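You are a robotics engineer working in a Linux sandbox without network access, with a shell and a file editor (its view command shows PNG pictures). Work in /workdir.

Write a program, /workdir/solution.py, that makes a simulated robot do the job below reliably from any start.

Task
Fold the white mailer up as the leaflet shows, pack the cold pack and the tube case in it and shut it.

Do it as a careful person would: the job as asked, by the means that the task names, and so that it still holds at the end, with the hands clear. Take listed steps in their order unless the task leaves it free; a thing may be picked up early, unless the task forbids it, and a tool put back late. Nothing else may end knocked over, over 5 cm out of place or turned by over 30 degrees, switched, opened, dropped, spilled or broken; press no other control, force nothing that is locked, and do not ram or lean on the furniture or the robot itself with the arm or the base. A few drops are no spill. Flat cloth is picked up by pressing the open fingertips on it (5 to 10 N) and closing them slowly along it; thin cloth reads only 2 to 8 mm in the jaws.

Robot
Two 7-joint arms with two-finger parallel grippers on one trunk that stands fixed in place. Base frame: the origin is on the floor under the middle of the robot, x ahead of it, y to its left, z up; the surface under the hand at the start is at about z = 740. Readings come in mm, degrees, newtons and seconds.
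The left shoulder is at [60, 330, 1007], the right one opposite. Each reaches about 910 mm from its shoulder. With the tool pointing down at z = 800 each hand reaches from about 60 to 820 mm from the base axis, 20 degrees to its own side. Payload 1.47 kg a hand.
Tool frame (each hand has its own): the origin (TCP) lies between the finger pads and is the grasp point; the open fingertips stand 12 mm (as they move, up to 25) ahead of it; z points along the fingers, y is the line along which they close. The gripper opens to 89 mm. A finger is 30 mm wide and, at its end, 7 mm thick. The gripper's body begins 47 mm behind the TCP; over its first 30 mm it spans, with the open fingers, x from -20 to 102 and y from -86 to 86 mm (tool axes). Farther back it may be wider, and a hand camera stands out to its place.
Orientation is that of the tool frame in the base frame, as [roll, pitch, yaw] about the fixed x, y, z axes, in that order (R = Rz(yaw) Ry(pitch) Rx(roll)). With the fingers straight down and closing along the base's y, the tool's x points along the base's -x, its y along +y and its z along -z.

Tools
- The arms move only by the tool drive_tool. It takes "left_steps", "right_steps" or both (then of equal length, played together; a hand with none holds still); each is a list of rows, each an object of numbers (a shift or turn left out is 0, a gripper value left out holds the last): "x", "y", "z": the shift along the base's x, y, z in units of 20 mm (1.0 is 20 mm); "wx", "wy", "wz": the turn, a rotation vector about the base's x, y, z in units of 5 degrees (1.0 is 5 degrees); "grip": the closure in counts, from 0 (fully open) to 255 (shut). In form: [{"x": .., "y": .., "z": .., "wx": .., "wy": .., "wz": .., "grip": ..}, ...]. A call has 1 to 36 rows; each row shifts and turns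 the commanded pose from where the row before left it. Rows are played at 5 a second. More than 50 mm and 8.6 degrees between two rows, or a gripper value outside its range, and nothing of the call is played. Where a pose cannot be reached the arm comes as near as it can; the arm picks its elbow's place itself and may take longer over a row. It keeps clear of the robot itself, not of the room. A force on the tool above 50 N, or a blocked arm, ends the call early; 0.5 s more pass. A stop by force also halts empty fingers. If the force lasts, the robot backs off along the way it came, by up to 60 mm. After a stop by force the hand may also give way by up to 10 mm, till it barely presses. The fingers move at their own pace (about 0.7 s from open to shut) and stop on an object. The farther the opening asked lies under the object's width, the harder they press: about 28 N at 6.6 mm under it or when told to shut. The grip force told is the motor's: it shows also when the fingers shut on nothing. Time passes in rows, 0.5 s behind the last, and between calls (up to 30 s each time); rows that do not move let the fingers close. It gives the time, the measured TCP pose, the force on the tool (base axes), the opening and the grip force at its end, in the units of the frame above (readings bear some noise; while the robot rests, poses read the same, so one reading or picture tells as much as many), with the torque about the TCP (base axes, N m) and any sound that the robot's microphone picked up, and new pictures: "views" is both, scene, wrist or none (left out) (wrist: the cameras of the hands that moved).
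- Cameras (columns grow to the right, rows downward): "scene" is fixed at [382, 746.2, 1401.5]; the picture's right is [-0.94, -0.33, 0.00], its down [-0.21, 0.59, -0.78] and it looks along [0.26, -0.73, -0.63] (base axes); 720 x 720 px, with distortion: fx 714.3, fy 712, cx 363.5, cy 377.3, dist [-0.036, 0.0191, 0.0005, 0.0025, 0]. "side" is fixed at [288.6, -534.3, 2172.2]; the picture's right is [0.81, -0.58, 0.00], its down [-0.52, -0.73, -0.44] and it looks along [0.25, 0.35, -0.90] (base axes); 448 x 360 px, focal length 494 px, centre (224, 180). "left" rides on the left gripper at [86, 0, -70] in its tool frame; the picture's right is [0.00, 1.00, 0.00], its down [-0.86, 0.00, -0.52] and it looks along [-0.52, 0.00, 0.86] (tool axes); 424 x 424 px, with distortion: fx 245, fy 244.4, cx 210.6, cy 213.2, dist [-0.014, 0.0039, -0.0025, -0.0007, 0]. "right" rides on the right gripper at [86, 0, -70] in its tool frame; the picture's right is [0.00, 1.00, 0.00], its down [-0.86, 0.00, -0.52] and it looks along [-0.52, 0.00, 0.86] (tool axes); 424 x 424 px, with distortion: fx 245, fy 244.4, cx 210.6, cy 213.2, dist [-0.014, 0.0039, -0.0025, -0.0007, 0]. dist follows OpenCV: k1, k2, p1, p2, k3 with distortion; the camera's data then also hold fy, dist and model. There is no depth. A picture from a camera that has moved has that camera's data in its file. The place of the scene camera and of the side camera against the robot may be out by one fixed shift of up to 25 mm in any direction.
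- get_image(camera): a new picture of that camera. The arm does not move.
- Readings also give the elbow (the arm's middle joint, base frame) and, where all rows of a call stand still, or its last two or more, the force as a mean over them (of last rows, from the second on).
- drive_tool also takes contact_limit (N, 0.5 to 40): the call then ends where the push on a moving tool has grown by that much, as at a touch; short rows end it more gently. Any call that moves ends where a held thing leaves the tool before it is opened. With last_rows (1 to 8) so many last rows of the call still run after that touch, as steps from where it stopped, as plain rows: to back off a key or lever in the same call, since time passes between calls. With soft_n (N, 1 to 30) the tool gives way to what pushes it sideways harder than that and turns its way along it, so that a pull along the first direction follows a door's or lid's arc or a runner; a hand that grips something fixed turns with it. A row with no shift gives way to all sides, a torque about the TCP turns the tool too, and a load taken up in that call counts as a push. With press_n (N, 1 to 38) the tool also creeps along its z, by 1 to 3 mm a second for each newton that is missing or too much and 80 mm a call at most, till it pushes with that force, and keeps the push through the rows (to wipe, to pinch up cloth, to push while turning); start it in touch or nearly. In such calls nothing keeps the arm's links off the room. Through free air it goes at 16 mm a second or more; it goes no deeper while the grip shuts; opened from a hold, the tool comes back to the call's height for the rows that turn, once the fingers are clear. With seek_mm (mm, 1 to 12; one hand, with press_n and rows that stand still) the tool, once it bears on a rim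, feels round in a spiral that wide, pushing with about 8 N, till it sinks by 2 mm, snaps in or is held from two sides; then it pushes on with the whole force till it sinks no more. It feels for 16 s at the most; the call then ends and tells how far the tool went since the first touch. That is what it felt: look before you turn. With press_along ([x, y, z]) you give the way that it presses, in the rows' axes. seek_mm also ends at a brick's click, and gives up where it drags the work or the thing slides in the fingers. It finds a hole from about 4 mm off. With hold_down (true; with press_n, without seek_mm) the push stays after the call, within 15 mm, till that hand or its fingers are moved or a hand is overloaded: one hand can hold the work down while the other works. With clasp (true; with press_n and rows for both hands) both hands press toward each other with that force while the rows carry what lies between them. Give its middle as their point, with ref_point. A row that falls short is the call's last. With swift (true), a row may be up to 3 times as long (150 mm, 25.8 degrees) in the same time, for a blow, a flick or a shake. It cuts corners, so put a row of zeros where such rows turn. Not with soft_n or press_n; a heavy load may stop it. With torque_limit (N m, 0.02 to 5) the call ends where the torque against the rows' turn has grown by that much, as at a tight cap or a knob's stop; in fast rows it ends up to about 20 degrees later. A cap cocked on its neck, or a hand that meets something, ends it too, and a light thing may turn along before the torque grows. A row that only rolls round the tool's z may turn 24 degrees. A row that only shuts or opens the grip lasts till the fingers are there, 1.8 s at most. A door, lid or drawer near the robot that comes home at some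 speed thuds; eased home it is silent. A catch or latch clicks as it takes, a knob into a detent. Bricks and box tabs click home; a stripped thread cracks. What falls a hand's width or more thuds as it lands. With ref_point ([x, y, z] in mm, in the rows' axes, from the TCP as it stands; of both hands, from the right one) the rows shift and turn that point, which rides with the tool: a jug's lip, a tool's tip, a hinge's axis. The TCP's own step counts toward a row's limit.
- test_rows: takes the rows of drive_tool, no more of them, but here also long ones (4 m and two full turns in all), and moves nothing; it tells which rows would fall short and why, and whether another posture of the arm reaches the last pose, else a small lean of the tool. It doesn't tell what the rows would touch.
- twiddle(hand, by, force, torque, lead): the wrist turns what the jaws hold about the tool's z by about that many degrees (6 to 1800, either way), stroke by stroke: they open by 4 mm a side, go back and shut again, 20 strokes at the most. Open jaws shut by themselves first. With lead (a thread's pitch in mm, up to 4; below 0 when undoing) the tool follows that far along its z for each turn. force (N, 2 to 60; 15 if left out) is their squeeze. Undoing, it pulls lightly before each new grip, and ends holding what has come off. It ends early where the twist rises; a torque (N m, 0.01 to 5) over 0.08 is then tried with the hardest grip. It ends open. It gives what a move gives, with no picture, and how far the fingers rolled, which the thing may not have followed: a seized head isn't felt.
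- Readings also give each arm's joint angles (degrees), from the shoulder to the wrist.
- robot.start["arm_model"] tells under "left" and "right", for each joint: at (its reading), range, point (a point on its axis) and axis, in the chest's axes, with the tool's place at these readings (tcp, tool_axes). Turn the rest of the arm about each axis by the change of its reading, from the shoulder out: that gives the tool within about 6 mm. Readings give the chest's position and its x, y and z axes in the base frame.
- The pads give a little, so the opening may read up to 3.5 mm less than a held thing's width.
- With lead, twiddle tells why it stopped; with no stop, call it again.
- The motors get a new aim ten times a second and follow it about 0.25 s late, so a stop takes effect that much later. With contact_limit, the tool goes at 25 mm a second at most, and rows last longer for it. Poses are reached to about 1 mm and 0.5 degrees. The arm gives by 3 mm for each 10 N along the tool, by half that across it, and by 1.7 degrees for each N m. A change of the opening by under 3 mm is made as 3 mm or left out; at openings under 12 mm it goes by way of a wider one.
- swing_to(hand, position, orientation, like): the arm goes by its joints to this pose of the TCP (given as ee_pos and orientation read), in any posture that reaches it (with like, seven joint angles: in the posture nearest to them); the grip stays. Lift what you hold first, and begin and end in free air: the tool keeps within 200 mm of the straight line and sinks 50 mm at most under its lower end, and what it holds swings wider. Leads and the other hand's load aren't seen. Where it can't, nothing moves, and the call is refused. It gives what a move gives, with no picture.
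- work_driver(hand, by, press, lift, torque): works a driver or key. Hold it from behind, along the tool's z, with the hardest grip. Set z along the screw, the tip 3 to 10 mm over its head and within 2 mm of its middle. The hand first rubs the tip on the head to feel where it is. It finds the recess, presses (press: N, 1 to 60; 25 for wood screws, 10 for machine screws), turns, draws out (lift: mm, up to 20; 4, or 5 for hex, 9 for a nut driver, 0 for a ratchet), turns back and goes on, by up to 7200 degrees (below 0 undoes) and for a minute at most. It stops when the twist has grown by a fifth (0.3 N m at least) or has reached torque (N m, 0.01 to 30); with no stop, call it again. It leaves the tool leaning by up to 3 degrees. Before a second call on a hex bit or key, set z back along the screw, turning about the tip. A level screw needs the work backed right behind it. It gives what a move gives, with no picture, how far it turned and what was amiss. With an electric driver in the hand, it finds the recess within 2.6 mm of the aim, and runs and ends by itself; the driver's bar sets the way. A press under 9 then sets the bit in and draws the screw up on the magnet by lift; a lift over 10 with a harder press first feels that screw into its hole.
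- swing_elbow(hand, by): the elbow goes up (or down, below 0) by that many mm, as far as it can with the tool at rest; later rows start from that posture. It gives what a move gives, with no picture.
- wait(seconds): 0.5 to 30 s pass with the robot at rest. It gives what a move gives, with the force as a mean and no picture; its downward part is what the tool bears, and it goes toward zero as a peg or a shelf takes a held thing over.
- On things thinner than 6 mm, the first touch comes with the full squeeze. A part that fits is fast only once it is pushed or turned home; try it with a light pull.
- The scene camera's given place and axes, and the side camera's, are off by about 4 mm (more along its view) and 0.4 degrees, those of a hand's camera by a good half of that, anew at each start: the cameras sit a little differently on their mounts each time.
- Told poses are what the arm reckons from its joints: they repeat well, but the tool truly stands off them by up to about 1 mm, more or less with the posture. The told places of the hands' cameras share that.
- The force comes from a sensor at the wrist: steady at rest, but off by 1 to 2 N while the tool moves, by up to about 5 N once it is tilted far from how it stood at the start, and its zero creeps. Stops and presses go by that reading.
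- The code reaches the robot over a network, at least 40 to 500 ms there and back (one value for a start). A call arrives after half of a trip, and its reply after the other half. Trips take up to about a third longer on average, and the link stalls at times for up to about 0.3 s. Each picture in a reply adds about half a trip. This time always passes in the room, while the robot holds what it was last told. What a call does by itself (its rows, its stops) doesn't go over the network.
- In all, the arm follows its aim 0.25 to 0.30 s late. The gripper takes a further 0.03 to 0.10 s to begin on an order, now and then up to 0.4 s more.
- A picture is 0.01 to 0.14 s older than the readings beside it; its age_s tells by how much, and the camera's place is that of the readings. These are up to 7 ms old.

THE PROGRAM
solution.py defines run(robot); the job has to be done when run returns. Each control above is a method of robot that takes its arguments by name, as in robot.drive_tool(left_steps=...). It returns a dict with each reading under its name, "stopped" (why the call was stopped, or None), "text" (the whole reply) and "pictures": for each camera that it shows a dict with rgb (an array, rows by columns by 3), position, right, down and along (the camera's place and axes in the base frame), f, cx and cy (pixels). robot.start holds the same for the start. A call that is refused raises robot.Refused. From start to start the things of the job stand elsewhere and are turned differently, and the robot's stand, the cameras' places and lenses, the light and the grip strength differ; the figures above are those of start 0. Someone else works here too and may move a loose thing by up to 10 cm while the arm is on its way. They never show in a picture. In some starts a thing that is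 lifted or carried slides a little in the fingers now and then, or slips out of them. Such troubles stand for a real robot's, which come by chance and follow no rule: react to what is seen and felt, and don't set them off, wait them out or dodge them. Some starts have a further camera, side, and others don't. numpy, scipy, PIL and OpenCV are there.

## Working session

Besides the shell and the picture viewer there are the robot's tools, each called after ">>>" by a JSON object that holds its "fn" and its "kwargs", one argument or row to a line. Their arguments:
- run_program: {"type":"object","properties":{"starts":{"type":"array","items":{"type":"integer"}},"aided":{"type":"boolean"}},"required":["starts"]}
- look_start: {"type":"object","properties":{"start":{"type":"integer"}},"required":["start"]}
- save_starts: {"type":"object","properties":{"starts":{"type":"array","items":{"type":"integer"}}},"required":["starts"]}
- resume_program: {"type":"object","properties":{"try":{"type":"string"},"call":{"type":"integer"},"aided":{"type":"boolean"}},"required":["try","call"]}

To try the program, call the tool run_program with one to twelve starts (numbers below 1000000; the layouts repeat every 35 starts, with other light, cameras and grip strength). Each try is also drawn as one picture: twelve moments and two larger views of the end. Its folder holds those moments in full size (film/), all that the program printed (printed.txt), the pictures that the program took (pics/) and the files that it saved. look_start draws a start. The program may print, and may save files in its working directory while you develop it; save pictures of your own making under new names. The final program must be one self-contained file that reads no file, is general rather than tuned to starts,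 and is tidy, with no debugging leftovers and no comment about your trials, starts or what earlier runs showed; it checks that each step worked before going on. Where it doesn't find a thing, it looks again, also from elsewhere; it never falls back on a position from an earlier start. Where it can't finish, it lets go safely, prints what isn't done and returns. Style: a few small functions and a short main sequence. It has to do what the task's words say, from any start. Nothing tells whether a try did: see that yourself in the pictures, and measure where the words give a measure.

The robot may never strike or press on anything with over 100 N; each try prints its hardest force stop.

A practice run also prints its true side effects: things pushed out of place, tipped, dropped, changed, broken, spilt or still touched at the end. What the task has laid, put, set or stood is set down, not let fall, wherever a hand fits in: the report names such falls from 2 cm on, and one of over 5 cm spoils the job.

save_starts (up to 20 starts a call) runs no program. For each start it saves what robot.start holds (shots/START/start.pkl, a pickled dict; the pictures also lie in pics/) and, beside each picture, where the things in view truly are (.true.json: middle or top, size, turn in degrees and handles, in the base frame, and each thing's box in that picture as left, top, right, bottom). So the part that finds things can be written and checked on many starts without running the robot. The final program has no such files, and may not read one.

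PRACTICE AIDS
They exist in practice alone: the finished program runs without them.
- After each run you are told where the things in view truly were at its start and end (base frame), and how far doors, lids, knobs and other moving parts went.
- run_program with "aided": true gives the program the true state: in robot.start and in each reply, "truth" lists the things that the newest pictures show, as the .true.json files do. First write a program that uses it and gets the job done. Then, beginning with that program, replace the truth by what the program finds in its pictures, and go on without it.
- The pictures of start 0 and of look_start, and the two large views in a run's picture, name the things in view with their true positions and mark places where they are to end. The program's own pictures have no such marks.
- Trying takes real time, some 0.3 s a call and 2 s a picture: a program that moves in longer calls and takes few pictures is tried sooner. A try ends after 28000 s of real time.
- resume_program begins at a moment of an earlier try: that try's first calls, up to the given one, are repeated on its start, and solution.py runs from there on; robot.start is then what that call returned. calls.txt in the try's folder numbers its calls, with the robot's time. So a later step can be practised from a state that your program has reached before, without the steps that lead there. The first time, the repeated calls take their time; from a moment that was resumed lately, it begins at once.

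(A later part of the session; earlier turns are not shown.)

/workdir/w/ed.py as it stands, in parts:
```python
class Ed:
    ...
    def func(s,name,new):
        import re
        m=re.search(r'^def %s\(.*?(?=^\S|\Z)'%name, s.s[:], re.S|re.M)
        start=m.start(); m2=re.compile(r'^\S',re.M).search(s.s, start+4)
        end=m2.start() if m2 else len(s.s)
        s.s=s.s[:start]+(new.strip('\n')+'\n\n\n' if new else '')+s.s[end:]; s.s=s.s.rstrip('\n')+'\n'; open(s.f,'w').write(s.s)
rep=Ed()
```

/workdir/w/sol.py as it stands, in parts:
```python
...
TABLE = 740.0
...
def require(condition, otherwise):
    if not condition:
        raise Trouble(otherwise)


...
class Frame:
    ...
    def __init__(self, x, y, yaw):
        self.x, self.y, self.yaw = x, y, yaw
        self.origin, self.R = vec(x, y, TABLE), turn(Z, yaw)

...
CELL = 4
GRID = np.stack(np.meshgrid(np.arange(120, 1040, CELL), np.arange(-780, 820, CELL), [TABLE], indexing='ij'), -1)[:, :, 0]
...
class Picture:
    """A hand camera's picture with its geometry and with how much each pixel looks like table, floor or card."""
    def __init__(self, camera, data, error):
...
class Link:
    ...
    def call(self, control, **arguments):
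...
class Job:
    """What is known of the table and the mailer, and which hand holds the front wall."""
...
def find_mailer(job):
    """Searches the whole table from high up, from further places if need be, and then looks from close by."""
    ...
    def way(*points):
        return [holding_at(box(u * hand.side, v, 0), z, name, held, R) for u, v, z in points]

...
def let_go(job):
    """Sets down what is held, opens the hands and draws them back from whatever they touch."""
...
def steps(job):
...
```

```bash
cd /workdir; sed -n 830,1259p w/sol.py
```

```text
    The finger goes through the angles of beside outside the table's edge, and then through the keys of there and back.
    """
    box, out = job.box, (0, end)
    lane = (job.edge - 40 - box(0, end * (54 + length), 0)[0]) / box.R[0, 0]
    require(abs(lane) < 98, 'the blank has moved off the edge')
    poses = sweep(box, (0, 54 * end), out, *[(angle, length, lane) for angle in (-5, *beside)], *there)
    square = turn(Z, 90 - 90 * job.lid_side - box.yaw)
    poses = [pose._replace(R=square @ pose.R) if pose.tip[2] < TABLE - 10 else pose for pose in poses]
    before, clear = (poses[0].moved(vec(0, y * end * job.lid_side, z)) for y, z in ((40, 0), (130, 220)))
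    hand.swing(clear, lean=40, flipped=job.cramped())
    hand.go(before.moved(Z * 110), before)
    hand.go(*poses, step=20)
    job.wait(30)
    poses = sweep(box, (0, 54 * end), out, there[-1], *back)
    hand.go(*poses, poses[-1].moved(box.along(*out) * 30), step=20)
    hand.go(clear)
    if job.cramped():
        hand.swing(clear, lean=40)


def raise_back_wall(job):
    lay_blank(job)
    s = job.lid_side
    pusher, holder, lane = job.hands[s], job.hands[-s], -20 * s
    pin_floor(job, holder, -15 * s, -38, 50)
    job.expect('back wall', 82, 8)
    job.expect('lid', 0, 1.5)
    for side in SIDES.values():
        job.expect(f'{side} back ear', -9, 4)
    overfold(job, pusher, 1, 223, (55, 14), [(16, 223, lane), (100, 223, lane), (105, 72, lane), (156, 72, lane)],
             [(95, 72, lane), (95, 223, lane), (70, 223, lane)])
    lift_off(holder, 90, 60)
    look(job)
    require_angle(job, 'back wall', 74, 100)


def over_lid(job, hand, R):
    """Takes the hand from its side of the table over the raised lid."""
    high = Pose(job.box(0, -25, 280), R, 0)
    hand.go(hand.aim.moved(Z * (high.tip[2] - hand.aim.tip[2])), hand.within_reach(high))


def raise_front_wall(job):
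    s = job.lid_side
    pusher, holder, lane = job.hands[-s], job.hands[s], -30 * s
    over_lid(job, holder, tool(s, 3))
    pin_floor(job, holder, 15 * s, 8, 3)
    job.expect('front wall', 83, 6)
    overfold(job, pusher, -1, 63, (35,), [(80, 63, lane), (144, 70, lane)], [(72, 63, lane)])
    lift_off(holder, 100)
    over_lid(job, holder, holder.aim.R)
    holder.go(viewpoint(job, holder).moved(Z * 80))
    look(job)
    require_angle(job, 'front wall', 72, 100)


# ---------------------------------------------------------------- holding the box by its front wall

def on_front_wall(box, side, v=-54, z=30, gap=0):
    return Pose(box(35 * side, v, z), box.tool(side, camera=90), gap)


def aside(box, side):
    return Pose(box(230 * side, -30, 150), box.tool(side, 40), 0)


def grip_front_wall(job, hand):
    box, s = job.box, hand.side
    v = -54 - 40 * cos(job.angles['front wall'])
    hand.go(on_front_wall(box, s, v, 80, 30), step=30)
    require(not hand.go(on_front_wall(box, s, v, 30, 30), step=10, contact_limit=10), 'the fingers meet the mailer')
    hand.go(on_front_wall(box, s), rows=7)
    require(hand.grips(CARD), 'the front wall is not in the jaws')
    job.holder = hand
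    job.expect('front wall', 90, 1)


def release_front_wall(job):
    hand, box = job.holder, job.box
    if hand:
        hand.set_gap(22)
        hand.shift(Z * 55, step=20)
        hand.resync()
        hand.go(Pose(box(170 * hand.side, -75, 130), hand.aim.R))
        forget_hold(job)


def forget_hold(job):
    if job.holder and not job.rolled:
        job.expect('front wall', 85, 5)
    job.holder = None


def hold_with(job, side):
    """Has that hand hold the box down by its front wall; returns the other one."""
    hand = job.hands[side]
    if job.holder is not hand or not hand.grips(CARD):
        release_front_wall(job)
        look(job)
        if not on_bench(job):
            turn_to_bench(job)
            return hold_with(job, side)
        hand.go(Pose(job.box(170 * side, -75, 130), job.box.tool(side, camera=90)))
        grip_front_wall(job, hand)
        hand.bear_down(10)
        require(look(job, slack=4) < 15, 'the mailer has been moved')
    return job.hands[-side]


def on_bench(job):
    bench = bench_place(job)
    return np.linalg.norm(job.box.origin - bench.origin) < 35 and abs(wrap(job.box.yaw - bench.yaw)) < 12


def turn_to_bench(job):
    """Carries the box by its front wall, just clear of the table."""
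    s, bench = 1 if cos(job.box.yaw) > 0 else -1, bench_place(job)
    hand, other = job.hands[s], job.hands[-s]
    other.go(aside(bench, -s).moved(vec(0, -120 * s, 50)))
    over_lid(job, hand, job.box.tool(s, camera=90))
    grip_front_wall(job, hand)
    way = job.box.toward(bench, int(abs(wrap(bench.yaw - job.box.yaw)) / 5) + 2)
    job.box = way[len(way) // 2]
    hand.go(*[on_front_wall(frame, s, z=36) for frame in way], on_front_wall(bench, s), step=20, carrying=True)
    hand.bear_down(10)
    job.box = bench
    look(job, slack=8)
    require(on_bench(job), 'the mailer has not come along')


# ---------------------------------------------------------------- ears, side walls and lid

def tip_path(box, side, lean, *points):
    return [Pose(box(side * u, v, z), box.tool(side, lean), 0) for u, v, z in points]


def fold_ears(job, side):
    """Sweeps both ears of one end in and far past square, so that they spring back to square."""
    hand = hold_with(job, -side)
    box = job.box
    front = (124, -82), (122, -65), (116, -46), (95, -30), (74, -8), (56, -22), (54, -25)
    back = (124, 95), (122, 70), (116, 50), (95, 32), (74, 10), (56, 24), (54, 30)
    ears = [f'{hand.name} front ear', f'{hand.name} back ear']
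    hand.go(aside(box, side))
    for ear, end, keys, rest in zip(ears, (-1, 1), (front, back), (83, 93)):
        poses = tip_path(box, side, 55, *[(u, v, 16) for u, v in keys])
        job.expect(ear, rest, 5)
        hand.go(*tip_path(box, side, 55, (165, keys[0][1], 35)), poses[0])
        hand.go(*poses[1:], step=10)
        job.wait(1)
        hand.go(*tip_path(box, side, 55, (60, 5 * end, 25), (130, 0, 110), (170, 0, 100)), step=20)
    hand.go(aside(box, side))
    look(job, back=0, slack=4)
    for ear in ears:
        require_past(job, ear, 0, job.pictures)


def straighten_back_wall(job, hand):
    """The wall top only passes over the back ear while the back wall is nearly upright."""
    box, s = job.box, hand.side
    hand.go(aside(box, s), *tip_path(box, s, 55, (165, 125, 110), (150, 125, 60), (70, 115, 30)))
    hand.go(*tip_path(box, s, 55, (70, 68, 30)), step=8)
    job.wait(10)
    hand.go(*tip_path(box, s, 55, (70, 110, 30), (150, 120, 60), (200, 60, 110)), step=15)
    job.expect('back wall', 86, 5)
    look(job, slack=4)
    require_angle(job, 'back wall', 82, 96)


def over_side_wall(box, side, u, z, rise, gap):
    """The pose with the inner jaw's tip at u, z and the body rising outward at that angle."""
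    across = box.along(-side * sin(rise), 0, cos(rise))
    return fingertips(box(side * u, -5, z) - across * gap / 2, box.tool(side, 90 - rise), gap)


def seat_tabs(hand, box):
    """Pinches the double wall low down and draws it toward the floor till both tabs have clicked."""
    pinch = (62, 22, 90, 34), (72, 20, 90, 24), (79, 21, 90, 17), (85, 24, 90, 10)
    for _ in range(3):
        hand.go(*[over_side_wall(box, hand.side, *key) for key in pinch], step=6, rows=3)
        hand.set_gap(0)
        for _ in range(6):
            if hand.link.clicks < TABS:
                hand.shift(-4 * Z, rows=3)
        hand.set_gap(35)
        if hand.link.clicks >= TABS:
            return


def under_side_wall(box, side):
    """The way to the place beside a side wall from which a finger goes in under it."""
    pose = behind_panel(box, (side * 93.2, 0), (side, 0), 18, 129, -25).moved(box.along(45 * side, 0))
    return pose.moved(Z * 90), pose


def raise_side_wall(job, side):
    """Lifts the box to get a finger under one end and bends that wall up so far that it stays off the table."""
    hand = hold_with(job, -side)
    box, holder = job.box, job.holder
    poses = sweep(box, (side * 93.2, 0), (side, 0), (18, 129, -25), (56, 129, -25))
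    hand.go(*under_side_wall(box, side))
    holder.shift(Z * 55, step=15, carrying=True)
    hand.go(poses[0], step=15)
    require(holder.grips(CARD), 'the mailer has slipped out')
    holder.shift(-Z * 55, step=15, carrying=True)
    holder.bear_down(10)
    job.expect(f'{hand.name} outer wall', 19, 6)
    job.expect(f'{hand.name} wall top', 2, 2)
    job.expect(f'{hand.name} inner wall', 2, 2)
    hand.go(*poses, *poses[::-1], *under_side_wall(box, side)[::-1], step=20)
    look(job, slack=4)
    require_angle(job, f'{hand.name} outer wall', 11, 40)
    job.link.clicks = 0


def roll_side_wall(job, side):
    """Sweeps the outer wall upright and rolls the inner wall over the ears till its tabs are in their slots."""
    hand = hold_with(job, -side)
    if job.link.clicks < TABS and not job.rolled:
        straighten_back_wall(job, hand)
    box = job.box
    for part, angle in (('outer wall', 90), ('wall top', 80), ('inner wall', 99), ('front ear', 90), ('back ear', 90)):
        job.expect(f'{hand.name} {part}', angle, 0.5)
    if job.link.clicks < TABS:
        hand.go(*under_side_wall(box, side))
        hand.go(*sweep(box, (side * 93.2, 0), (side, 0), (18, 129, -25), (60, 129, -20), (90, 125, -5)), step=20)
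        over = (73, 91, 60, 20), (56, 81, 68, 48), (53, 68, 72, 48), (53, 50, 78, 45), (54, 34, 85, 43)
        hand.go(*[over_side_wall(box, side, *key) for key in over], step=6, rows=3)
        seat_tabs(hand, box)
        hand.shift(Z * 100)
        hand.go(aside(box, side))
    require(job.link.clicks >= TABS, f'the {hand.name} tabs have not clicked')
    job.rolled.add(side)
    job.bent_from.clear()
    job.expect('back wall', 89, 1)
    look(job, slack=4)


def on_lid(angle, along, off=0):
    """v and z of a point on a panel that starts at the origin and leans forward from upright by angle."""
    return along * vec(-sin(angle), cos(angle)) + off * vec(cos(angle), sin(angle))


def fold_flap(job, side):
    """Grips the tuck flap from the side and turns it so far that it keeps enough spring to hold the lid shut."""
    def grip(angle, u, gap):
        flap = box.along(0, -sin(angle), cos(angle))
        return fingertips(box(side * u, 57, 169) + 36 * flap, pointing(box.along(-side, 0), flap), gap)

    hand = hold_with(job, -side)
    box, start = job.box, job.angles['flap']
    if start > 45:
        return
    hand.go(aside(box, side).moved(Z * 50), grip(start, 165, 45), grip(start, 60, 45), step=30)
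    hand.go(grip(start, 60, 0), rows=6)
    require(hand.grips(CARD), 'the flap is not in the jaws')
    job.expect('flap', 55, 8)
    hand.go(*[grip(angle, 60, 0) for angle in np.linspace(start, 120, 16)])
    hand.go(*[grip(angle, 60, 0) for angle in np.linspace(120, 70, 8)])
    hand.go(grip(70, 60, 25), rows=3)
    hand.go(grip(70, 180, 25), aside(box, side))
    look(job, slack=4)
    require_angle(job, 'flap', 40, 80)


def fold_wing(job, side, lean_lid=False):
    """Sweeps a lid wing flat onto the lid, so that it springs back to square.

    With lean_lid the push goes on and leaves the lid leaning back, out of the way of the packing hand.
    """
    def beside_lid(u, off):
        return u, *(HINGE + on_lid(lid, 58, off))

    def leaning(angle):
        return 34, *(HINGE + (-15, 11) + on_lid(-angle, 58, -6))

    hand = hold_with(job, -side)
    box, lid, wing = job.box, job.angles['lid'], f'{hand.name} wing'
    keys = (118, 16), (112, -6), (90, -26), (66, -44), (44, -30), (34, -12)
    job.expect(wing, 94, 2)
    hand.go(aside(box, side), *tip_path(box, side, 80, (175, 30, 135), beside_lid(165, 51), beside_lid(122, 46)))
    hand.go(*tip_path(box, side, 80, *[beside_lid(*key) for key in keys]), step=10)
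    if lean_lid:
        job.expect('lid', -30, 8)
        angles = [a for a in (12, 24, 36, 48, 58, 68) if a > -lid] + [74, 74, 74, 56, 38, 20]
        hand.go(*tip_path(box, side, 80, *map(leaning, angles)))
    hand.go(*tip_path(box, side, 80, (42, -20, 126), (160, -25, 135)), step=20)
    hand.go(aside(box, side))
    look(job, slack=4)
    hand.go(Pose(job.box(60 * side, 110, 265), job.box.tool(side)))
    require_past(job, wing, 72, [hand.picture()], 0.25)
    hand.go(viewpoint(job, hand))
    if lean_lid:
        require_angle(job, 'lid', -45, -15)


# ---------------------------------------------------------------- packing and shutting

def look_inside(job, hand, name, level):
    """Where the item lies in the box, or None."""
    look(job)
    hand.go(hand.within_reach(Pose(job.box(0, -70, 210), job.box.tool(hand.side, camera=90), FULL_GAP)))
    item = find_item([hand.picture()], name, job.edge, level)
    hand.go(viewpoint(job, hand))
    return item if item and (np.abs(job.box.local(item.origin)[:2]) < (80, 50)).all() else None


def put_in(job, hand, name, level):
    """Carries the item low over the table to the front wall, over that, and down on what lies there up to level."""
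    def way(*points):
        return [holding_at(box(u * hand.side, v, 0), z, name, held, R) for u, v, z in points]

    pick(job, hand, name, spot_item(job, name, job.pictures))
    box, R, held = job.box, job.box.tool(hand.side, camera=90), in_hand(hand, name)
    hand.go(*way((210, -108, 16), (90, -108, 16)), step=25, carrying=True)
    look(job, [job.hands[-hand.side]])
    box, R, held = job.box, job.box.tool(hand.side, camera=90), in_hand(hand, name)
    hand.go(*way((50, -108, 16), (40, -98, 80), (0, -40, 80), (0, -4, 80), (0, -3, 45)), step=25, carrying=True)
    if hand.go(*way((0, -3, level)), step=4, contact_limit=3, carrying=True):
        hand.shift(Z * 2)
    hand.set_gap(ITEMS[name][1] + 4)
    hand.go(Pose(box(0, -4, 85), R), Pose(box(0, -50, 95), R), Pose(box(170 * hand.side, -65, 130), R), step=20)


def pack(job, name, side, level):
    hand = job.hands[side]
    release_front_wall(job)
    item = look_inside(job, hand, name, level)
    if not item:
        put_in(job, hand, name, level)
        item = look_inside(job, hand, name, level)
    require(item, f'the {name} is not in the box')
    u, v, _ = job.box.local(block(item.origin, item.R, ITEMS[name])).T
    require(np.abs(u).max() < 80 and v.min() > -48, f'the {name} lies where the lid has to go')


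def astride(box, side, lid, flap, along, tilt=0, spare=0):
    """Open jaws over the flap's crease: one holds the lid at its angle, the other the flap at its own."""
    front = on_lid(lid, 104.7) + on_lid(lid + flap, along, CARD / 2)
    gap = (CARD / 2 - front @ on_lid(lid, 0, 1)) / cos(lid - tilt) + spare
    v, z = HINGE + front + on_lid(tilt, 0, gap / 2)
    return fingertips(box(10 * side, v, z), box.tool(side, ahead=tilt, camera=90), gap)


def pressing_lid(box, side, lid, along, gap):
    v, z = HINGE - (gap / 2, 0) + on_lid(lid, along, CARD / 2)
    return fingertips(box(10 * side, v, z), box.tool(side, camera=90), gap)


def shut_lid(job):
    """One hand holds the box by a side wall; the other keeps the flap bent in and brings the lid down."""
    holder, hand = job.hands[1], job.hands[-1]
    look(job)
    box, rest = job.box, job.angles['lid']
    R = box.tool(1, 12, camera=90)
    rim = fingertips(box(88.5, 0, 67) + 15 * R[:, 0], R, 40)
    holder.go(rim.moved(box.along(60, -25, 40)), rim.moved(box.along(0, -10, 14)), rim.moved(Z * 7), step=25)
    holder.go(rim, step=4)
    holder.bear_down(16)
    job.expect('lid', 90, 6)
    job.expect('flap', 90, 2)
    above = astride(box, -1, rest, 35, 48, rest, 14)
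    hand.go(hand.aim.moved(Z * 80), above.moved(Z * 50), above)
    keys = [(rest, 58, 44, rest, 12), (rest, 80, 42, rest, 10), (rest, 100, 41, rest + 4, 8),
            (rest, 112, 40, 0.6 * rest, 3), (rest / 2, 112, 40, rest / 3), (0, 112, 40), (15, 112, 39),
            (30, 112, 38), (45, 113, 32)]
    hand.go(*[astride(box, -1, *key) for key in keys], step=5, rows=3)
    keys = [(50, 56, 44), (56, 55, 44), (62, 55, 44), (66, 55, 44),
            (73, 56, 52), (78, 66, 52), (83, 78, 52), (87, 88, 52), (90, 92, 52), (93, 92, 52)]
    hand.go(*[pressing_lid(box, -1, *key) for key in keys], step=5, rows=3)
    hand.shift(Z * 60, step=15)
    lift_off(holder, 60)
    look(job)
    require_angle(job, 'lid', 84, 98)
    for angle in (72, 45, 10, -25):
        require_past(job, 'lid', angle, job.pictures)


# ---------------------------------------------------------------- main sequence

def let_go(job):
    """Sets down what is held, opens the hands and draws them back from whatever they touch."""
    forget_hold(job)
    job.wait(0.5)
    for hand in job.hands.values():
        with contextlib.suppress(Trouble):
            if any(hand.grips(width) for _, width, _ in ITEMS.values()):
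                hand.shift(Z * (TABLE - hand.aim.tip[2]), step=5, contact_limit=6)
            hand.set_gap(min(hand.read('grip_width') + 10, FULL_GAP))
            hand.shift(-hand.aim.R[:, 2] * 70, step=15)
            hand.resync()
            hand.shift(Z * max(0, TABLE + 260 - hand.aim.tip[2]))


def attempt(job, step, *args):
    """Does a step; after trouble it lets go, finds the mailer again and starts the step over."""
    job.bent_from.clear()
    for again in range(6):
        try:
            if again:
                find_mailer(job)
            return step(job, *args)
        except Trouble as trouble:
            print(f'{step.__name__}: {trouble}')
            let_go(job)
    raise Trouble(step.__name__.replace('_', ' '))


def steps(job):
    s, pictures = job.lid_side, job.pictures
    return [
        (set_aside, 'cold pack', 1, pictures), (set_aside, 'tube case', -1, pictures),
        (raise_back_wall,), (raise_front_wall,), (turn_to_bench,),
        (fold_ears, -s), (fold_ears, s),
        (raise_side_wall, s), (roll_side_wall, s), (raise_side_wall, -s), (roll_side_wall, -s),
        (fold_flap, -s), (fold_wing, -s), (fold_wing, s, True),
        (pack, 'cold pack', 1, CARD), (pack, 'tube case', -1, CARD + ITEMS['cold pack'][2]),
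        (shut_lid,),
    ]


def run(robot):
    job = Job(robot)
    try:
        attempt(job, survey)
        for step in steps(job):
            attempt(job, *step)
        print('The mailer is folded, packed and shut.')
    except Trouble as trouble:
        print(f'Not done, from this step on: {trouble}')
```

```bash
cd /workdir; w/tr.sh 069_start54 10 | cut -c1-260 | head -80; cat w/tr.sh
```

```text
 #6 drive t16 l [474 302 964] F[0.4 0.6 0.7] w0.0 g22 J[ -4 -10 3 128 12 62 83] r [ 473 -107 964] F[-0.4 0. 0. ] w0.0 g20 J[ 8 -3 16 122 12 57 109] 
 fit #8 ok [503.1 97.9 -50.2] err [-0.9 -0.1 -0.2] n 341/366 sh 0.002 
survey [504. 97. -50.1] edge 295.2 s 1 [array([ 0.6, 0. , 1.7, -0. , 0.1, -0.2]), array([-0.1, -0.4, 2.3, 0.1, -0.1, -0.1])]
STEP 0 set_aside call 8 t 15.6
 item cold pack [361.9 360.2 105.8] ([362.0, 359.0, 748.0], -74.0, 0)
 #9 swing t18 l [361 360 954] F[0.3 0. 0.1] w0.0 g22 J[ -7 -33 1 149 1 64 99] 
 #10 drive t20 l [362 360 874] F[0.2 0.1 0.1] w88.9 g0 J[ -7 -25 2 157 1 48 99] 
 item cold pack [361.9 362.2 105.6] ([362.0, 359.0, 748.0], -74.0, 0)
 #12 drive t22 l [362 362 799] F[-0.2 -0.1 0. ] w88.9 g0 J[ -8 -12 2 162 1 30 99] 
 item cold pack [430.1 388.3 110.4] ([431.0, 386.0, 748.0], -70.0, 0)
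TROUBLE Trouble('the cold pack is not under the hand')
--
 #214 drive t538 r [ 434 -204 964] F[-0.8 -0.4 -0.4] w0.0 g22 J[-56 -35 60 132 42 73 73] 
 fit #215 ok [464.4 -0.9 90.3] err [-0.6 -0.9 0.3] n 90/125 sh 0.001 FW=90/90 BW=89/88
 #216 drive t543 r [ 492 -270 767] F[-0.8 -0.2 0.3] w0.0 g23 J[-49 29 42 132 34 39 -39] 
 #217 drive t544 l [517 36 842] F[ 0. 0. -1.] w2.8 g25 J[-12 33 51 108 -32 55 144] 
 #218 drive t546 r [ 491 -225 768] F[-0.9 -0.2 0.1] w0.0 g23 J[-45 29 45 134 37 34 -36] 
 #219 drive t547 l [520 33 798] F[-0.6 2. 15.9] w2.8 g25 J[-10 38 48 108 -36 49 146] 
 #220 drive t549 l [520 33 798] F[ 1.2 -1.3 8.4] w2.8 g26 J[-10 38 48 108 -36 50 147] 
 #221 drive t555 r [ 491 -270 858] F[-1. 0. 0.] w0.0 g23 J[-52 12 45 131 39 54 -36] 
 #222 drive t558 r [ 435 -205 964] F[-0.8 0.3 0.1] w0.0 g23 J[-57 -35 60 132 42 73 73] 
 fit #223 ok [464.5 -1.2 90.3] err [-0.5 -2.2 0.3] n 87/127 sh 0.001 FW=90/90 BW=90/88
TROUBLE Trouble('the right outer wall stands at 1 degrees')
#!/bin/bash
# tr.sh run [n] : the n calls before each trouble
cd /workdir; grep -v "^STATE" runs/$1*/log.txt | grep -B${2:-3} "^TROUBLE" | sed 's/moved \[[^]]*\] //; s/sd \[[^]]*\] //; s/  */ /g; s/stopped in //; s/the force on the tool//' | cut -c1-${3:-150}
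```

```bash
cd /workdir; grep -n "STEP\|TROUBLE" runs/069_start54/log.txt | head -40; sed -n '/STEP 9/,/STEP 10/p' runs/069_start54/log.txt | cut -c1-260 | head -70
```

```text
9:STEP 0 set_aside call 8 t 15.6
16:TROUBLE Trouble('the cold pack is not under the hand')
50:STEP 1 set_aside call 46 t 71.2
53:STEP 2 raise_back_wall call 46 t 71.2
112:STEP 3 raise_front_wall call 110 t 253.5
132:STEP 4 turn_to_bench call 129 t 332.6
143:STEP 5 fold_ears call 138 t 358.1
159:STEP 6 fold_ears call 150 t 388.2
187:STEP 7 raise_side_wall call 175 t 438.8
197:STEP 8 roll_side_wall call 183 t 459.2
218:STEP 9 raise_side_wall call 202 t 518.0
239:TROUBLE Trouble('the right outer wall stands at 1 degrees')
271:STEP 10 roll_side_wall call 256 t 620.7
288:STEP 11 fold_flap call 271 t 655.9
298:STEP 12 fold_wing call 279 t 679.9
309:STEP 13 fold_wing call 288 t 705.5
333:STEP 14 pack call 311 t 754.7
372:STEP 15 pack call 350 t 819.3
403:STEP 16 shut_lid call 380 t 863.3
STEP 9 raise_side_wall call 202 t 518.0
   #203 drive t521 r [517 -36 788] F[-0.7 -0.2 -0.2] w22.0 g0 J[-94 -51 117 107  54  59  89] 
   #204 drive t522 r [516 -35 843] F[-0.6  0.2 -0.6] w22.0 g0 J[-91 -47 111 106  49  64  91] 
   #205 drive t524 r [ 540 -169  893] F[-1.   0.5 -0.2] w22.0 g0 J[-94 -38 101 113  42  66  79] 
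   #206 drive t525 l [434 205 964] F[0.3 0.7 0.4] w0.0 g20 J[-42 -26  50 133  32  67  81] r [ 434 -203  963] F[-0.9  0.  -0.2] w0.0 g22 J[-56 -36  60 132  42  73  73] 
  fit #208 ok [464.    0.5  90.3] moved [ 0.  -0.7  0. ] err [-0.  -0.5  0.3] sd [0.4 0.4 0.1] n 197/237  sh 0.001 FW=91 BW=89
   #209 drive t528 l [538 170 895] F[0.5 0.  0. ] w0.0 g20 J[-37  21  60 115 -21  57 124] 
   #210 drive t530 l [518  36 844] F[ 0.1  0.4 -0.2] w30.1 g0 J[-12  34  52 107 -32  55 144] 
   #211 drive t533 l [517  35 794] F[ 0.1  0.1 -0.1] w30.1 g0 J[-10  39  48 109 -37  50 147] 
   #212 drive t535 l [518  35 794] F[ 0.   0.  -0.1] w2.8 g25 J[-10  39  48 108 -37  50 147] 
   #213 drive t537 l [518  34 794] F[-2.2  2.2  9.7] w2.8 g25 J[-10  39  48 108 -37  50 147] 
   #214 drive t538 r [ 434 -204  964] F[-0.8 -0.4 -0.4] w0.0 g22 J[-56 -35  60 132  42  73  73] 
  fit #215 ok [464.4  -0.9  90.3] moved [ 0.5 -1.4  0. ] err [-0.6 -0.9  0.3] sd [1.  0.7 0.3] n 90/125  sh 0.001 FW=90/90 BW=89/88
   #216 drive t543 r [ 492 -270  767] F[-0.8 -0.2  0.3] w0.0 g23 J[-49  29  42 132  34  39 -39] 
   #217 drive t544 l [517  36 842] F[ 0.  0. -1.] w2.8 g25 J[-12  33  51 108 -32  55 144] 
   #218 drive t546 r [ 491 -225  768] F[-0.9 -0.2  0.1] w0.0 g23 J[-45  29  45 134  37  34 -36] 
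   #219 drive t547 l [520  33 798] F[-0.6  2.  15.9] w2.8 g25 J[-10  38  48 108 -36  49 146] 
   #220 drive t549 l [520  33 798] F[ 1.2 -1.3  8.4] w2.8 g26 J[-10  38  48 108 -36  50 147] 
   #221 drive t555 r [ 491 -270  858] F[-1.  0.  0.] w0.0 g23 J[-52  12  45 131  39  54 -36] 
   #222 drive t558 r [ 435 -205  964] F[-0.8  0.3  0.1] w0.0 g23 J[-57 -35  60 132  42  73  73] 
  fit #223 ok [464.5  -1.2  90.3] moved [ 0.1 -0.3 -0. ] err [-0.5 -2.2  0.3] sd [1.  1.  0.4] n 87/127  sh 0.001 FW=90/90 BW=90/88
TROUBLE Trouble('the right outer wall stands at 1 degrees')
   #224 wait t560 l [519  34 797] F[ 0.4 -0.2  9. ] w2.8 g25 J[ -9  38  48 108 -36  50 147] r [ 435 -205  963] F[-0.5  0.2 -0.1] w0.0 g23 J[-57 -35  60 132  42  73  73] 
   #225 drive t562 l [518  36 791] F[-0.2  0.3  0. ] w12.9 g0 J[ -9  39  47 108 -37  50 147] 
   #226 drive t564 l [518  35 862] F[ 0.   0.2 -0.3] w12.9 g0 J[-12  31  52 106 -29  57 142] 
   #227 drive t566 l [ 517   35 1025] F[ 0.   0.1 -0.3] w12.9 g0 J[-15  22  59  90 -19  79 136] 
   #228 drive t568 r [ 435 -205  963] F[-0.7 -0.2 -0.1] w10.1 g0 J[-57 -35  60 132  42  73  73] 
   #229 drive t570 r [ 435 -218 1032] F[-0.7  0.  -0.1] w10.1 g0 J[-56 -35  52 124  37  83  74] 
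   #230 drive t571 r [ 435 -218 1032] F[-0.9 -0.1 -0.2] w10.1 g0 J[-56 -35  52 124  37  83  74] 
   #231 swing t575 l [ 552  301 1082] F[ 0.9 -0.5  0.2] w12.9 g0 J[  2 -13   1 118  -1  55   4] 
   #232 swing t577 r [ 552 -300 1082] F[-0.6 -0.3 -0.1] w10.1 g0 J[  4 -13   0 118  -2  55   5] 
   #233 drive t579 l [ 552  300 1082] F[ 0.8 -0.5  0.3] w0.0 g23 J[  2 -13   1 118  -1  55   4] r [ 552 -300 1083] F[-0.8 -0.3 -0.1] w0.0 g24 J[  4 -13   0 118  -2  55   5] 
  fit #235 ok [466.5   0.2  90.5] moved [2.  1.4 0.2] err [ 1.5 -0.8  0.5] sd [0.5 0.5 0.3] n 188/242 [1, 1, 1, 1, 1] sh 0.001 FW=90 BW=89 ROW=3/0
   #236 drive t585 l [436 205 964] F[0.5 1.3 0.9] w0.0 g23 J[ -1 -16  14 134  16  60  94] r [ 436 -203  963] F[-0.5 -0.3  0.2] w0.0 g23 J[  0 -16  13 134  15  60  95] 
  fit #238 ok [465.3   0.2  90.1] moved [-1.2 -0.  -0.5] err [ 0.3 -0.8  0.1] sd [0.4 0.5 0.2] n 190/238 [801, 826, 826, 825, 830] sh 0.001 FW=91 BW=90
   #239 drive t588 l [435 204 964] F[0.  1.1 0.4] w0.0 g23 J[ -1 -16  14 134  16  60  94] r [ 435 -204  964] F[-0.7 -0.4  0.1] w0.0 g23 J[  0 -16  13 134  15  60  95] 
  fit #241 ok [465.5   0.2  90.2] moved [0.2 0.  0.1] err [ 0.5 -0.8  0.2] sd [0.4 0.5 0.2] n 197/236  sh 0.001 FW=91 BW=90
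   #242 drive t590 l [541 170 894] F[-0.1  0.5  0.2] w0.0 g23 J[  1  12  18 115  -5  53 112] 
   #243 drive t592 l [519  36 844] F[-0.1  0.5  0. ] w30.1 g0 J[ 14  24  20 108 -11  50 130] 
   #244 drive t595 l [519  35 794] F[-0.1  0.3  0.1] w30.1 g0 J[ 16  29  18 110 -13  43 132] 
   #245 drive t598 l [519  35 794] F[-0.1  0.4  0.3] w2.8 g25 J[ 16  29  18 110 -13  43 132] 
   #246 drive t599 l [520  35 794] F[-3.5  1.7 10.3] w2.8 g25 J[ 16  29  18 110 -13  43 131] 
   #247 drive t600 r [ 435 -204  964] F[-1.  -0.1  0.2] w0.0 g23 J[  0 -16  13 134  15  60  95] 
  fit #248 ok [465.3  -1.2  90.5] moved [-0.2 -1.4  0.3] err [-0.7 -1.2  0.5] sd [1.  1.  0.4] n 87/126  sh 0.000 FW=91/90 BW=90/89
   #249 drive t605 r [ 493 -270  768] F[-0.6  0.2  0.5] w0.0 g23 J[  1  22  -9 129  58  54 -54] 
   #250 drive t606 l [519  36 843] F[-0.1  0.3 -0.4] w2.8 g25 J[ 15  24  19 108 -10  49 130] 
   #251 drive t608 r [ 492 -225  768] F[-0.9 -0.9  0.4] w0.0 g22 J[  4  21  -6 131  61  50 -52] 
   #252 drive t610 l [521  35 794] F[-2.2  3.3 10.4] w2.8 g25 J[ 17  29  17 110 -12  43 131] 
   #253 drive t611 l [521  35 794] F[-1.1  1.1  9.7] w2.8 g25 J[ 17  29  17 110 -12  43 131] 
   #254 drive t618 r [ 491 -270  859] F[-0.8  0.3  0.3] w0.0 g23 J[  0   9 -10 130  49  60 -42] 
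   #255 drive t621 r [ 435 -206  964] F[-1.   0.2 -0.1] w0.0 g23 J[ -1 -16  13 135  16  60  94] 
  fit #256 ok [466.6  -0.4  90.5] moved [1.3 0.7 0. ] err [-1.4 -0.4  0.5] sd [1.1 1.7 0.4] n 73/111  sh 0.003 FW=90/90 BW=89/89 ROW=19
STATE 10 {'box': [466.6, -0.44, 90.46], 'edge': 295.21, 'lid_side': 1, 'rolled': [1], 'holder': 1, 'folds': {'front wall': (90, 1), 'back wall': (89, 1), 'lid': (0, 1.5), 'left front ear': (90, 0.5), 'left back ear': (90, 0.5), 'left outer wall': (90, 0.5), 'l
STEP 10 roll_side_wall call 256 t 620.7
```

```bash
cd /workdir; w/tr.sh 069_start36 4 | cut -c1-260 | head -30; ls runs/069_start54 runs/069_start54/film | head -60
```

```text
 #236 drive t606 l [710 316 873] F[-0.2 0.3 0.1] w88.8 g0 J[ 0 41 3 74 -2 66 -42] 
 item cold pack [709.5 318.3 135.8] ([712.0, 315.0, 748.0], -44.0, 0)
 #238 drive t607 l [709 318 798] F[-0.3 0.1 -0.4] w88.8 g0 J[ -1 46 3 78 -2 56 -42] 
 item cold pack [672.5 242.6 143.4] ([673.0, 234.0, 748.0], -36.0, 0)
TROUBLE Trouble('the cold pack is not under the hand')
runs/069_start54:
calls.txt
film
film.png
fit005_15.pkl
fit008_15.pkl
fit025_15.pkl
fit028_15.pkl
fit051_30.pkl
fit058_30.pkl
fit065_30.pkl
fit072_30.pkl
fit079_30.pkl
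fit086_30.pkl
fit093_30.pkl
fit098_15.pkl
fit110_15.pkl
fit116_15.pkl
fit129_15.pkl
fit138_8.pkl
fit150_4.pkl
fit156_15.pkl
fit163_4.pkl
fit175_4.pkl
fit183_4.pkl
fit189_4.pkl
fit202_4.pkl
fit208_15.pkl
fit215_4.pkl
fit223_4.pkl
fit235_15.pkl
fit238_15.pkl
fit241_15.pkl
fit248_4.pkl
fit256_4.pkl
fit271_4.pkl
fit279_4.pkl
fit285_4.pkl
fit294_15.pkl
fit301_4.pkl
fit308_4.pkl
fit317_15.pkl
fit338_15.pkl
fit347_15.pkl
fit353_15.pkl
fit369_15.pkl
fit377_15.pkl
fit383_15.pkl
fit396_15.pkl
hand041.pkl
hand335.pkl
hand339.pkl
hand366.pkl
hand370.pkl
item011.pkl
item013.pkl
item031.pkl
item033.pkl
item035.pkl
item045.pkl
```

```bash
cd /workdir; cat w/dev.py | head -150; cat w/ed.py; cat w/build.sh
```

```text
# ================================================================ DEV HARNESS
import pickle, sys, traceback, builtins
np.set_printoptions(precision=1, suppress=True, linewidth=200)
LOG = []
def log(*a):
    LOG.append(' '.join(map(str, a)))
    with open('log.txt', 'a') as f: f.write(LOG[-1] + '\n')
class Count:
    def __init__(s, r, n=0): s._r = r; s.n = n; s.start = r.start; s.Refused = r.Refused; s.T = {}; s.t = r.start['time_s']
    def __getattr__(s, k):
        def f(**a):
            s.n += 1; r = getattr(s._r, k)(**a); s.t = r.get('time_s', s.t)
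            if getattr(s, '__dict__').get('stale') and k == 'get_image': s.T = {}; s.stale = False
            for t in r.get('truth') or []: s.T[t['name'].replace('white mailer ', '')] = t
            if k != 'get_image' and 'left_ft_force' in r:
                log('   #%d %s t%.0f' % (s.n, k[:5], s.t), *[f"{h[0]} {np.array(r[h+'_ee_pos']).round().astype(int)} F{np.array(r[h+'_ft_force'])} w{r[h+'_grip_width']} g{r[h+'_grasp_force']:.0f} J{np.round(r[h+'_joint angles']).astype(int)}" for h in ('left', 'right') if h + '_steps' in a or a.get('hand') == h or k == 'wait'], r['stopped'] or '', *re.findall(r'heard:.*', r['text']))
            return r
        return f
AB = lambda n: ''.join(w[0] for w in n.split()).upper() if n not in ('lid', 'flap', 'tuck flap') else n[-4:].upper()
def truth_name(n):
    n = n.replace('left', 'R_').replace('right', 'left').replace('R_', 'right').replace('wing', 'lid wing')
    return 'tuck flap' if n == 'flap' else n
_fit, _fit_mailer, _locate = fit, fit_mailer, locate
def fit(*a, **k):
    fit.last = r = _fit(*a, **k); return r
HYP = []
def fit_mailer(*a):
    r = _fit_mailer(*a); HYP.append((r[0],) + fit.last); return r
def locate(job, pictures, slack=15, span=0, unsure=False):
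    before = dict(box=(job.box.x, job.box.y, job.box.yaw), folds=dict(job.folds), slack=slack, call=job.link.robot.n, edge=job.edge, bent_from=dict(job.bent_from))
    HYP.clear(); good = _locate(job, pictures, slack, span, unsure); T = job.link.robot.T; m = T.get('white mailer')
    _, v, d, n = next((h for h in HYP if good and h[1][0] == job.box.x), HYP[0])
    err = np.round([v[0] - m['centre'][0], v[1] - m['centre'][1], wrap(v[2] - m['yaw'])], 1) if m else ''
    ang = ' '.join(f"{AB(k)}={a:.0f}" + (f"/{T[truth_name(k)]['now']:.0f}" if truth_name(k) in T else '') for k, a in zip(job.folds, v[3:]) if abs(a) > 3 and job.folds[k][1] > 0.6 and 'ear' not in k or abs(T.get(truth_name(k), {}).get('now', a) - a) > 5)
    S = slabs(Frame(*v[:3]), dict(zip(job.folds, v[3:])))
    log('  fit #%d' % job.link.robot.n, 'ok' if good else 'BAD', v[:3], 'moved', v[:3] - before['box'], 'err', err, 'sd', d[:3], 'n %d/%d' % (n, sum(np.isfinite(p.sample(p.ground, p.silhouette(S)[3], np.nan)).sum() for p in pictures)), [int(h[0]) for h in HYP] if len(HYP) > 1 else '', 'sh %.3f' % bare_share(pictures, S), ang)
    before.update(truth=dict(T), pics=[p.raw for p in pictures]); job.link.robot.stale = True
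    pickle.dump(before, open('fit%03d_%d.pkl' % (job.link.robot.n, slack), 'wb'))
    return good
_pinit = Picture.__init__
def _init(s, camera, data, error): _pinit(s, camera, data, error); Picture.last = s.raw = camera, data, error.copy()
Picture.__init__ = _init
_find_item = find_item
def find_item(pictures, name, edge, level=0):
    r = _find_item(pictures, name, edge, level); t = JOB.link.robot.T.get(name)
    if len(pictures) == 1: pickle.dump(dict(pics=[p.raw for p in pictures], name=name, edge=edge, level=level, truth=t), open('item%03d.pkl' % JOB.link.robot.n, 'wb'))
    log('  item', name, r and vec(r.x, r.y, r.yaw), t and (t['centre'], t['yaw'], t['tilt'])); return r
_in_hand = in_hand
def in_hand(hand, name):
    r = _in_hand(hand, name); t = JOB.link.robot.T.get(name)
    pickle.dump(dict(pics=[Picture.last], name=name, aim=tuple(hand.aim), truth=t), open('hand%03d.pkl' % JOB.link.robot.n, 'wb'))
    log('  in hand', fit.last[0], 'est', hand.aim.tip + hand.aim.R @ r[0], t and (t['centre'], t['yaw'], t['tilt'])); return r
_lay = lay_blank
def lay_blank(job):
    _lay(job); log('STATE', 2, state(job))
_let_go = let_go
def let_go(job):
    log('TROUBLE', repr(sys.exc_info()[1])[:200]); _let_go(job)
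def peek(job, tag=''):
    job.link.robot.T = {}; job.link.robot.get_image(camera='scene'); T = job.link.robot.T; m = T.get('white mailer') or {}
    log('  peek', tag, m.get('centre'), m.get('yaw'), ' '.join(f"{AB(k)}={t['now']:.0f}" for k, t in sorted(T.items()) if abs(t.get('now') or 0) > 2))
def state(job):
    r = lambda a: np.round(np.array(a, float), 2).tolist()
    return repr(dict(box=r([job.box.x, job.box.y, job.box.yaw]), edge=r(job.edge), lid_side=job.lid_side, rolled=list(job.rolled), holder=job.holder and job.holder.side, folds={k: v for k, v in job.folds.items() if v != (0, 1)}, angles={k: round(float(v), 1) for k, v in job.angles.items() if abs(v) > 2}, err={s: r(h.camera_error) for s, h in job.hands.items()}, aim={s: [r(h.aim.tip), r(to_rotvec(h.aim.R))] for s, h in job.hands.items()}, n=job.link.robot.n, t=job.link.robot.t))
def restore(job, S):
    job.box = Frame(*S['box']); job.edge = S['edge']; job.lid_side = S['lid_side']; job.holder = S['holder'] and job.hands[S['holder']]
    job.rolled = set(S.get('rolled', [s for s, n in SIDES.items() if S['folds'].get(n + ' outer wall', [0])[0] == 90])); job.folds.update(S['folds']); job.angles.update(S['angles']); job.link.robot.n = S['n']
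    for s, h in job.hands.items():
        h.camera_error[:] = S['err'][s]; h.aim = Pose(vec(*S['aim'][s][0]), from_rotvec(S['aim'][s][1]))
def run(robot):
    global JOB
    JOB = job = Job(Count(robot))
    try:
        FIRST = 0
        if robot.start['time_s'] > 1:
            FIRST, S = min(RESUMES, key=lambda r: sum(np.linalg.norm(vec(*r[1]['aim'][s][0]) - h.aim.tip) for s, h in job.hands.items()) + abs(r[1].get('t', 0) - robot.start['time_s']) * 0.01)
            restore(job, S)
        else:
            attempt(job, survey); log('survey', vec(job.box.x, job.box.y, job.box.yaw), 'edge %.1f' % job.edge, 's', job.lid_side, [h.camera_error for h in job.hands.values()])
        for k, step in enumerate(steps(job)):
            if k < FIRST or k > LAST: continue
            log('STATE', k, state(job)); log('STEP', k, step[0].__name__, 'call', job.link.robot.n, 't', job.link.robot.t)
            if RETRY: attempt(job, *step)
            else: step[0](job, *step[1:])
        log('STATE', LAST + 1, state(job)); print('done; calls', job.link.robot.n)
    except Exception as e:
        log('FAIL', traceback.format_exc()); print('FAIL', [l for l in LOG if l.startswith('STEP')][-1:], repr(e)[:300], '|', traceback.format_exc().split('\n')[-6][:100].strip())
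        for c in ('scene', 'left', 'right'): job.link.robot.get_image(camera=c)
        log('truth', {AB(k): t.get('now') for k, t in job.link.robot.T.items()})
_bare = bare_share
def bare_share(*a):
    bare_share.last = r = _bare(*a); return r
_past = require_past
def require_past(job, name, angle, pictures, share=0.5):
    if 'wing' in name: pickle.dump(dict(pics=[p.raw for p in pictures], box=(job.box.x, job.box.y, job.box.yaw), angles=dict(job.angles)), open('wing%03d.pkl' % job.link.robot.n, 'wb'))
    try: _past(job, name, angle, pictures, share)
    finally: log('  past', name, angle, '%.2f' % bare_share.last, 'true', job.link.robot.T.get(truth_name(name), {}).get('now'))
class Ed:
    def __init__(s, f='/workdir/w/sol.py'): s.f=f; s.s=open(f).read()
    def __call__(s,a,b,n=1):
        assert s.s.count(a)==n,(s.s.count(a),a)
        s.s=s.s.replace(a,b); open(s.f,'w').write(s.s)
    def func(s,name,new):
        import re
        m=re.search(r'^def %s\(.*?(?=^\S|\Z)'%name, s.s[:], re.S|re.M)
        start=m.start(); m2=re.compile(r'^\S',re.M).search(s.s, start+4)
        end=m2.start() if m2 else len(s.s)
        s.s=s.s[:start]+(new.strip('\n')+'\n\n\n' if new else '')+s.s[end:]; s.s=s.s.rstrip('\n')+'\n'; open(s.f,'w').write(s.s)
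rep=Ed()
#!/bin/bash
# build.sh LAST RETRY [run:step ...] -> solution.py (dev build); prints the call to resume from for each run:step
cd /workdir; L=$1; T=$2; shift; shift; R=""
for a in "$@"; do r=${a%:*}; k=${a#*:}; S=$(grep -h "^STATE $k " runs/$r*/log.txt | tail -1 | cut -d' ' -f3-); R="$R($k, $S), "; echo $(basename runs/$r*) $(echo "$S" | grep -o "'n': [0-9]*"); done
cat w/sol.py w/dev.py > solution.py; echo "LAST, RETRY, RESUMES = $L, $T, [$R]" >> solution.py
[ -f w/extra.py ] && cat w/extra.py >> solution.py; python3 -m pyflakes solution.py 2>/dev/null | grep -v "redefinition\|imported but" ; python3 -c "import solution"
```

```bash
cd /workdir/w; cp sol.py sol_v4.py; python3 - <<'E'
from ed import rep
rep.func('attempt', '''
def attempt(job, step, *args):
    """Does a step and tells whether it worked; after trouble it lets go, finds the mailer again and starts over."""
    job.bent_from.clear()
    for again in range(6):
        try:
            if again:
                find_mailer(job)
            step(job, *args)
            return True
        except Trouble as trouble:
            print(f'{step.__name__}: {trouble}')
            let_go(job)
    return False
''')
rep.func('run', '''
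def run(robot):
    job = Job(robot)
    if not attempt(job, survey):
        print('Nothing is done: the mailer was not found.')
        return
    to_do = steps(job)
    while to_do and attempt(job, *to_do[0]):
        del to_do[0]
    undone = ', '.join(step.__name__.replace('_', ' ') for step, *_ in to_do)
    print(f'Not done: {undone}.' if undone else 'The mailer is folded, packed and shut.')
''')
rep('''    row = int(np.percentile(begins[begins > 8], 25))
    clear = table[row - 8:row + 3, np.abs(begins - row) <= 1]
''','''    require((begins > 8).any(), 'the edge of the table is not to be seen')
    first = np.sort(begins[begins > 8])[(begins > 8).sum() // 4]
    clear = table[first - 8:first + 3, np.abs(begins - first) <= 1]
''')
rep('return GRID[row + 2, 0, 0] + CELL','return GRID[first + 2, 0, 0] + CELL')
rep('''    The finger goes through the angles of beside outside the table's edge, and then through the keys of there and back.
''','''    The finger passes the angles of beside outside the table's edge, and then the keys of there and back.
''')
rep('''    With a span it is searched for first. If unsure, the latest folds may have come only part
    of the way.
''','''    With a span it is searched for first. If unsure, the latest folds may have come only part of the way.
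''')
rep('''GRID = np.stack(np.meshgrid(np.arange(120, 1040, CELL), np.arange(-780, 820, CELL), [TABLE], indexing='ij'), -1)[:, :, 0]''',
'''GRID = np.dstack(np.meshgrid(np.arange(120, 1040, CELL), np.arange(-780, 820, CELL), [TABLE], indexing='ij'))''')
rep('''        return Picture(self.name, self.link.call('get_image', camera=self.name)['pictures'][self.name], self.camera_error)
''','''        reply = self.link.call('get_image', camera=self.name)
        return Picture(reply['pictures'][self.name], self.camera_error)
''')
rep('''    def __init__(self, camera, data, error):
        self.camera, self.error = camera, error
''','''    def __init__(self, data, error):
        self.error = error
''')
E
grep -n "\.camera\b" sol.py; awk 'length>120{print FILENAME": "FNR": "length}' sol.py; python3 -m pyflakes sol.py; grep -n "Picture(" *.py | grep -v "^sol_v" | head -20
```

```text
sol.py: 465: 121
sol.py: 583: 121
ev.py:13:    pics = [S.Picture(c, data, e) for c, data, e in d['pics']]; folds = d['folds']; k = d['slack']
sol.py:458:        return Picture(reply['pictures'][self.name], self.camera_error)
t2.py:13:        p=Picture(c,s['pictures'][c]); t0=time.time()
t3.py:10:    ps=[Picture(c,s['pictures'][c]) for c in s['pictures']]; E={}
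t4.py:7:    ps=[Picture(c,s['pictures'][c],np.zeros(6)) for c in ('left','right')]; t0=time.time()
t6.py:8:        d=st['pictures'][c]; p=S.Picture(c,d,np.zeros(6)); rgb=np.asarray(d['rgb'],float)
t9.py:10:            p=Picture(*raw); xs=np.arange(-30,30,0.5)+round((e-295)/50)*50+290; ys=np.arange(-420,420,4)
vf.py:6:    d = pickle.load(open(f, 'rb')); pics = [S.Picture(c, data, e) for c, data, e in d['pics']]
python3.13: No module named pyflakes
```

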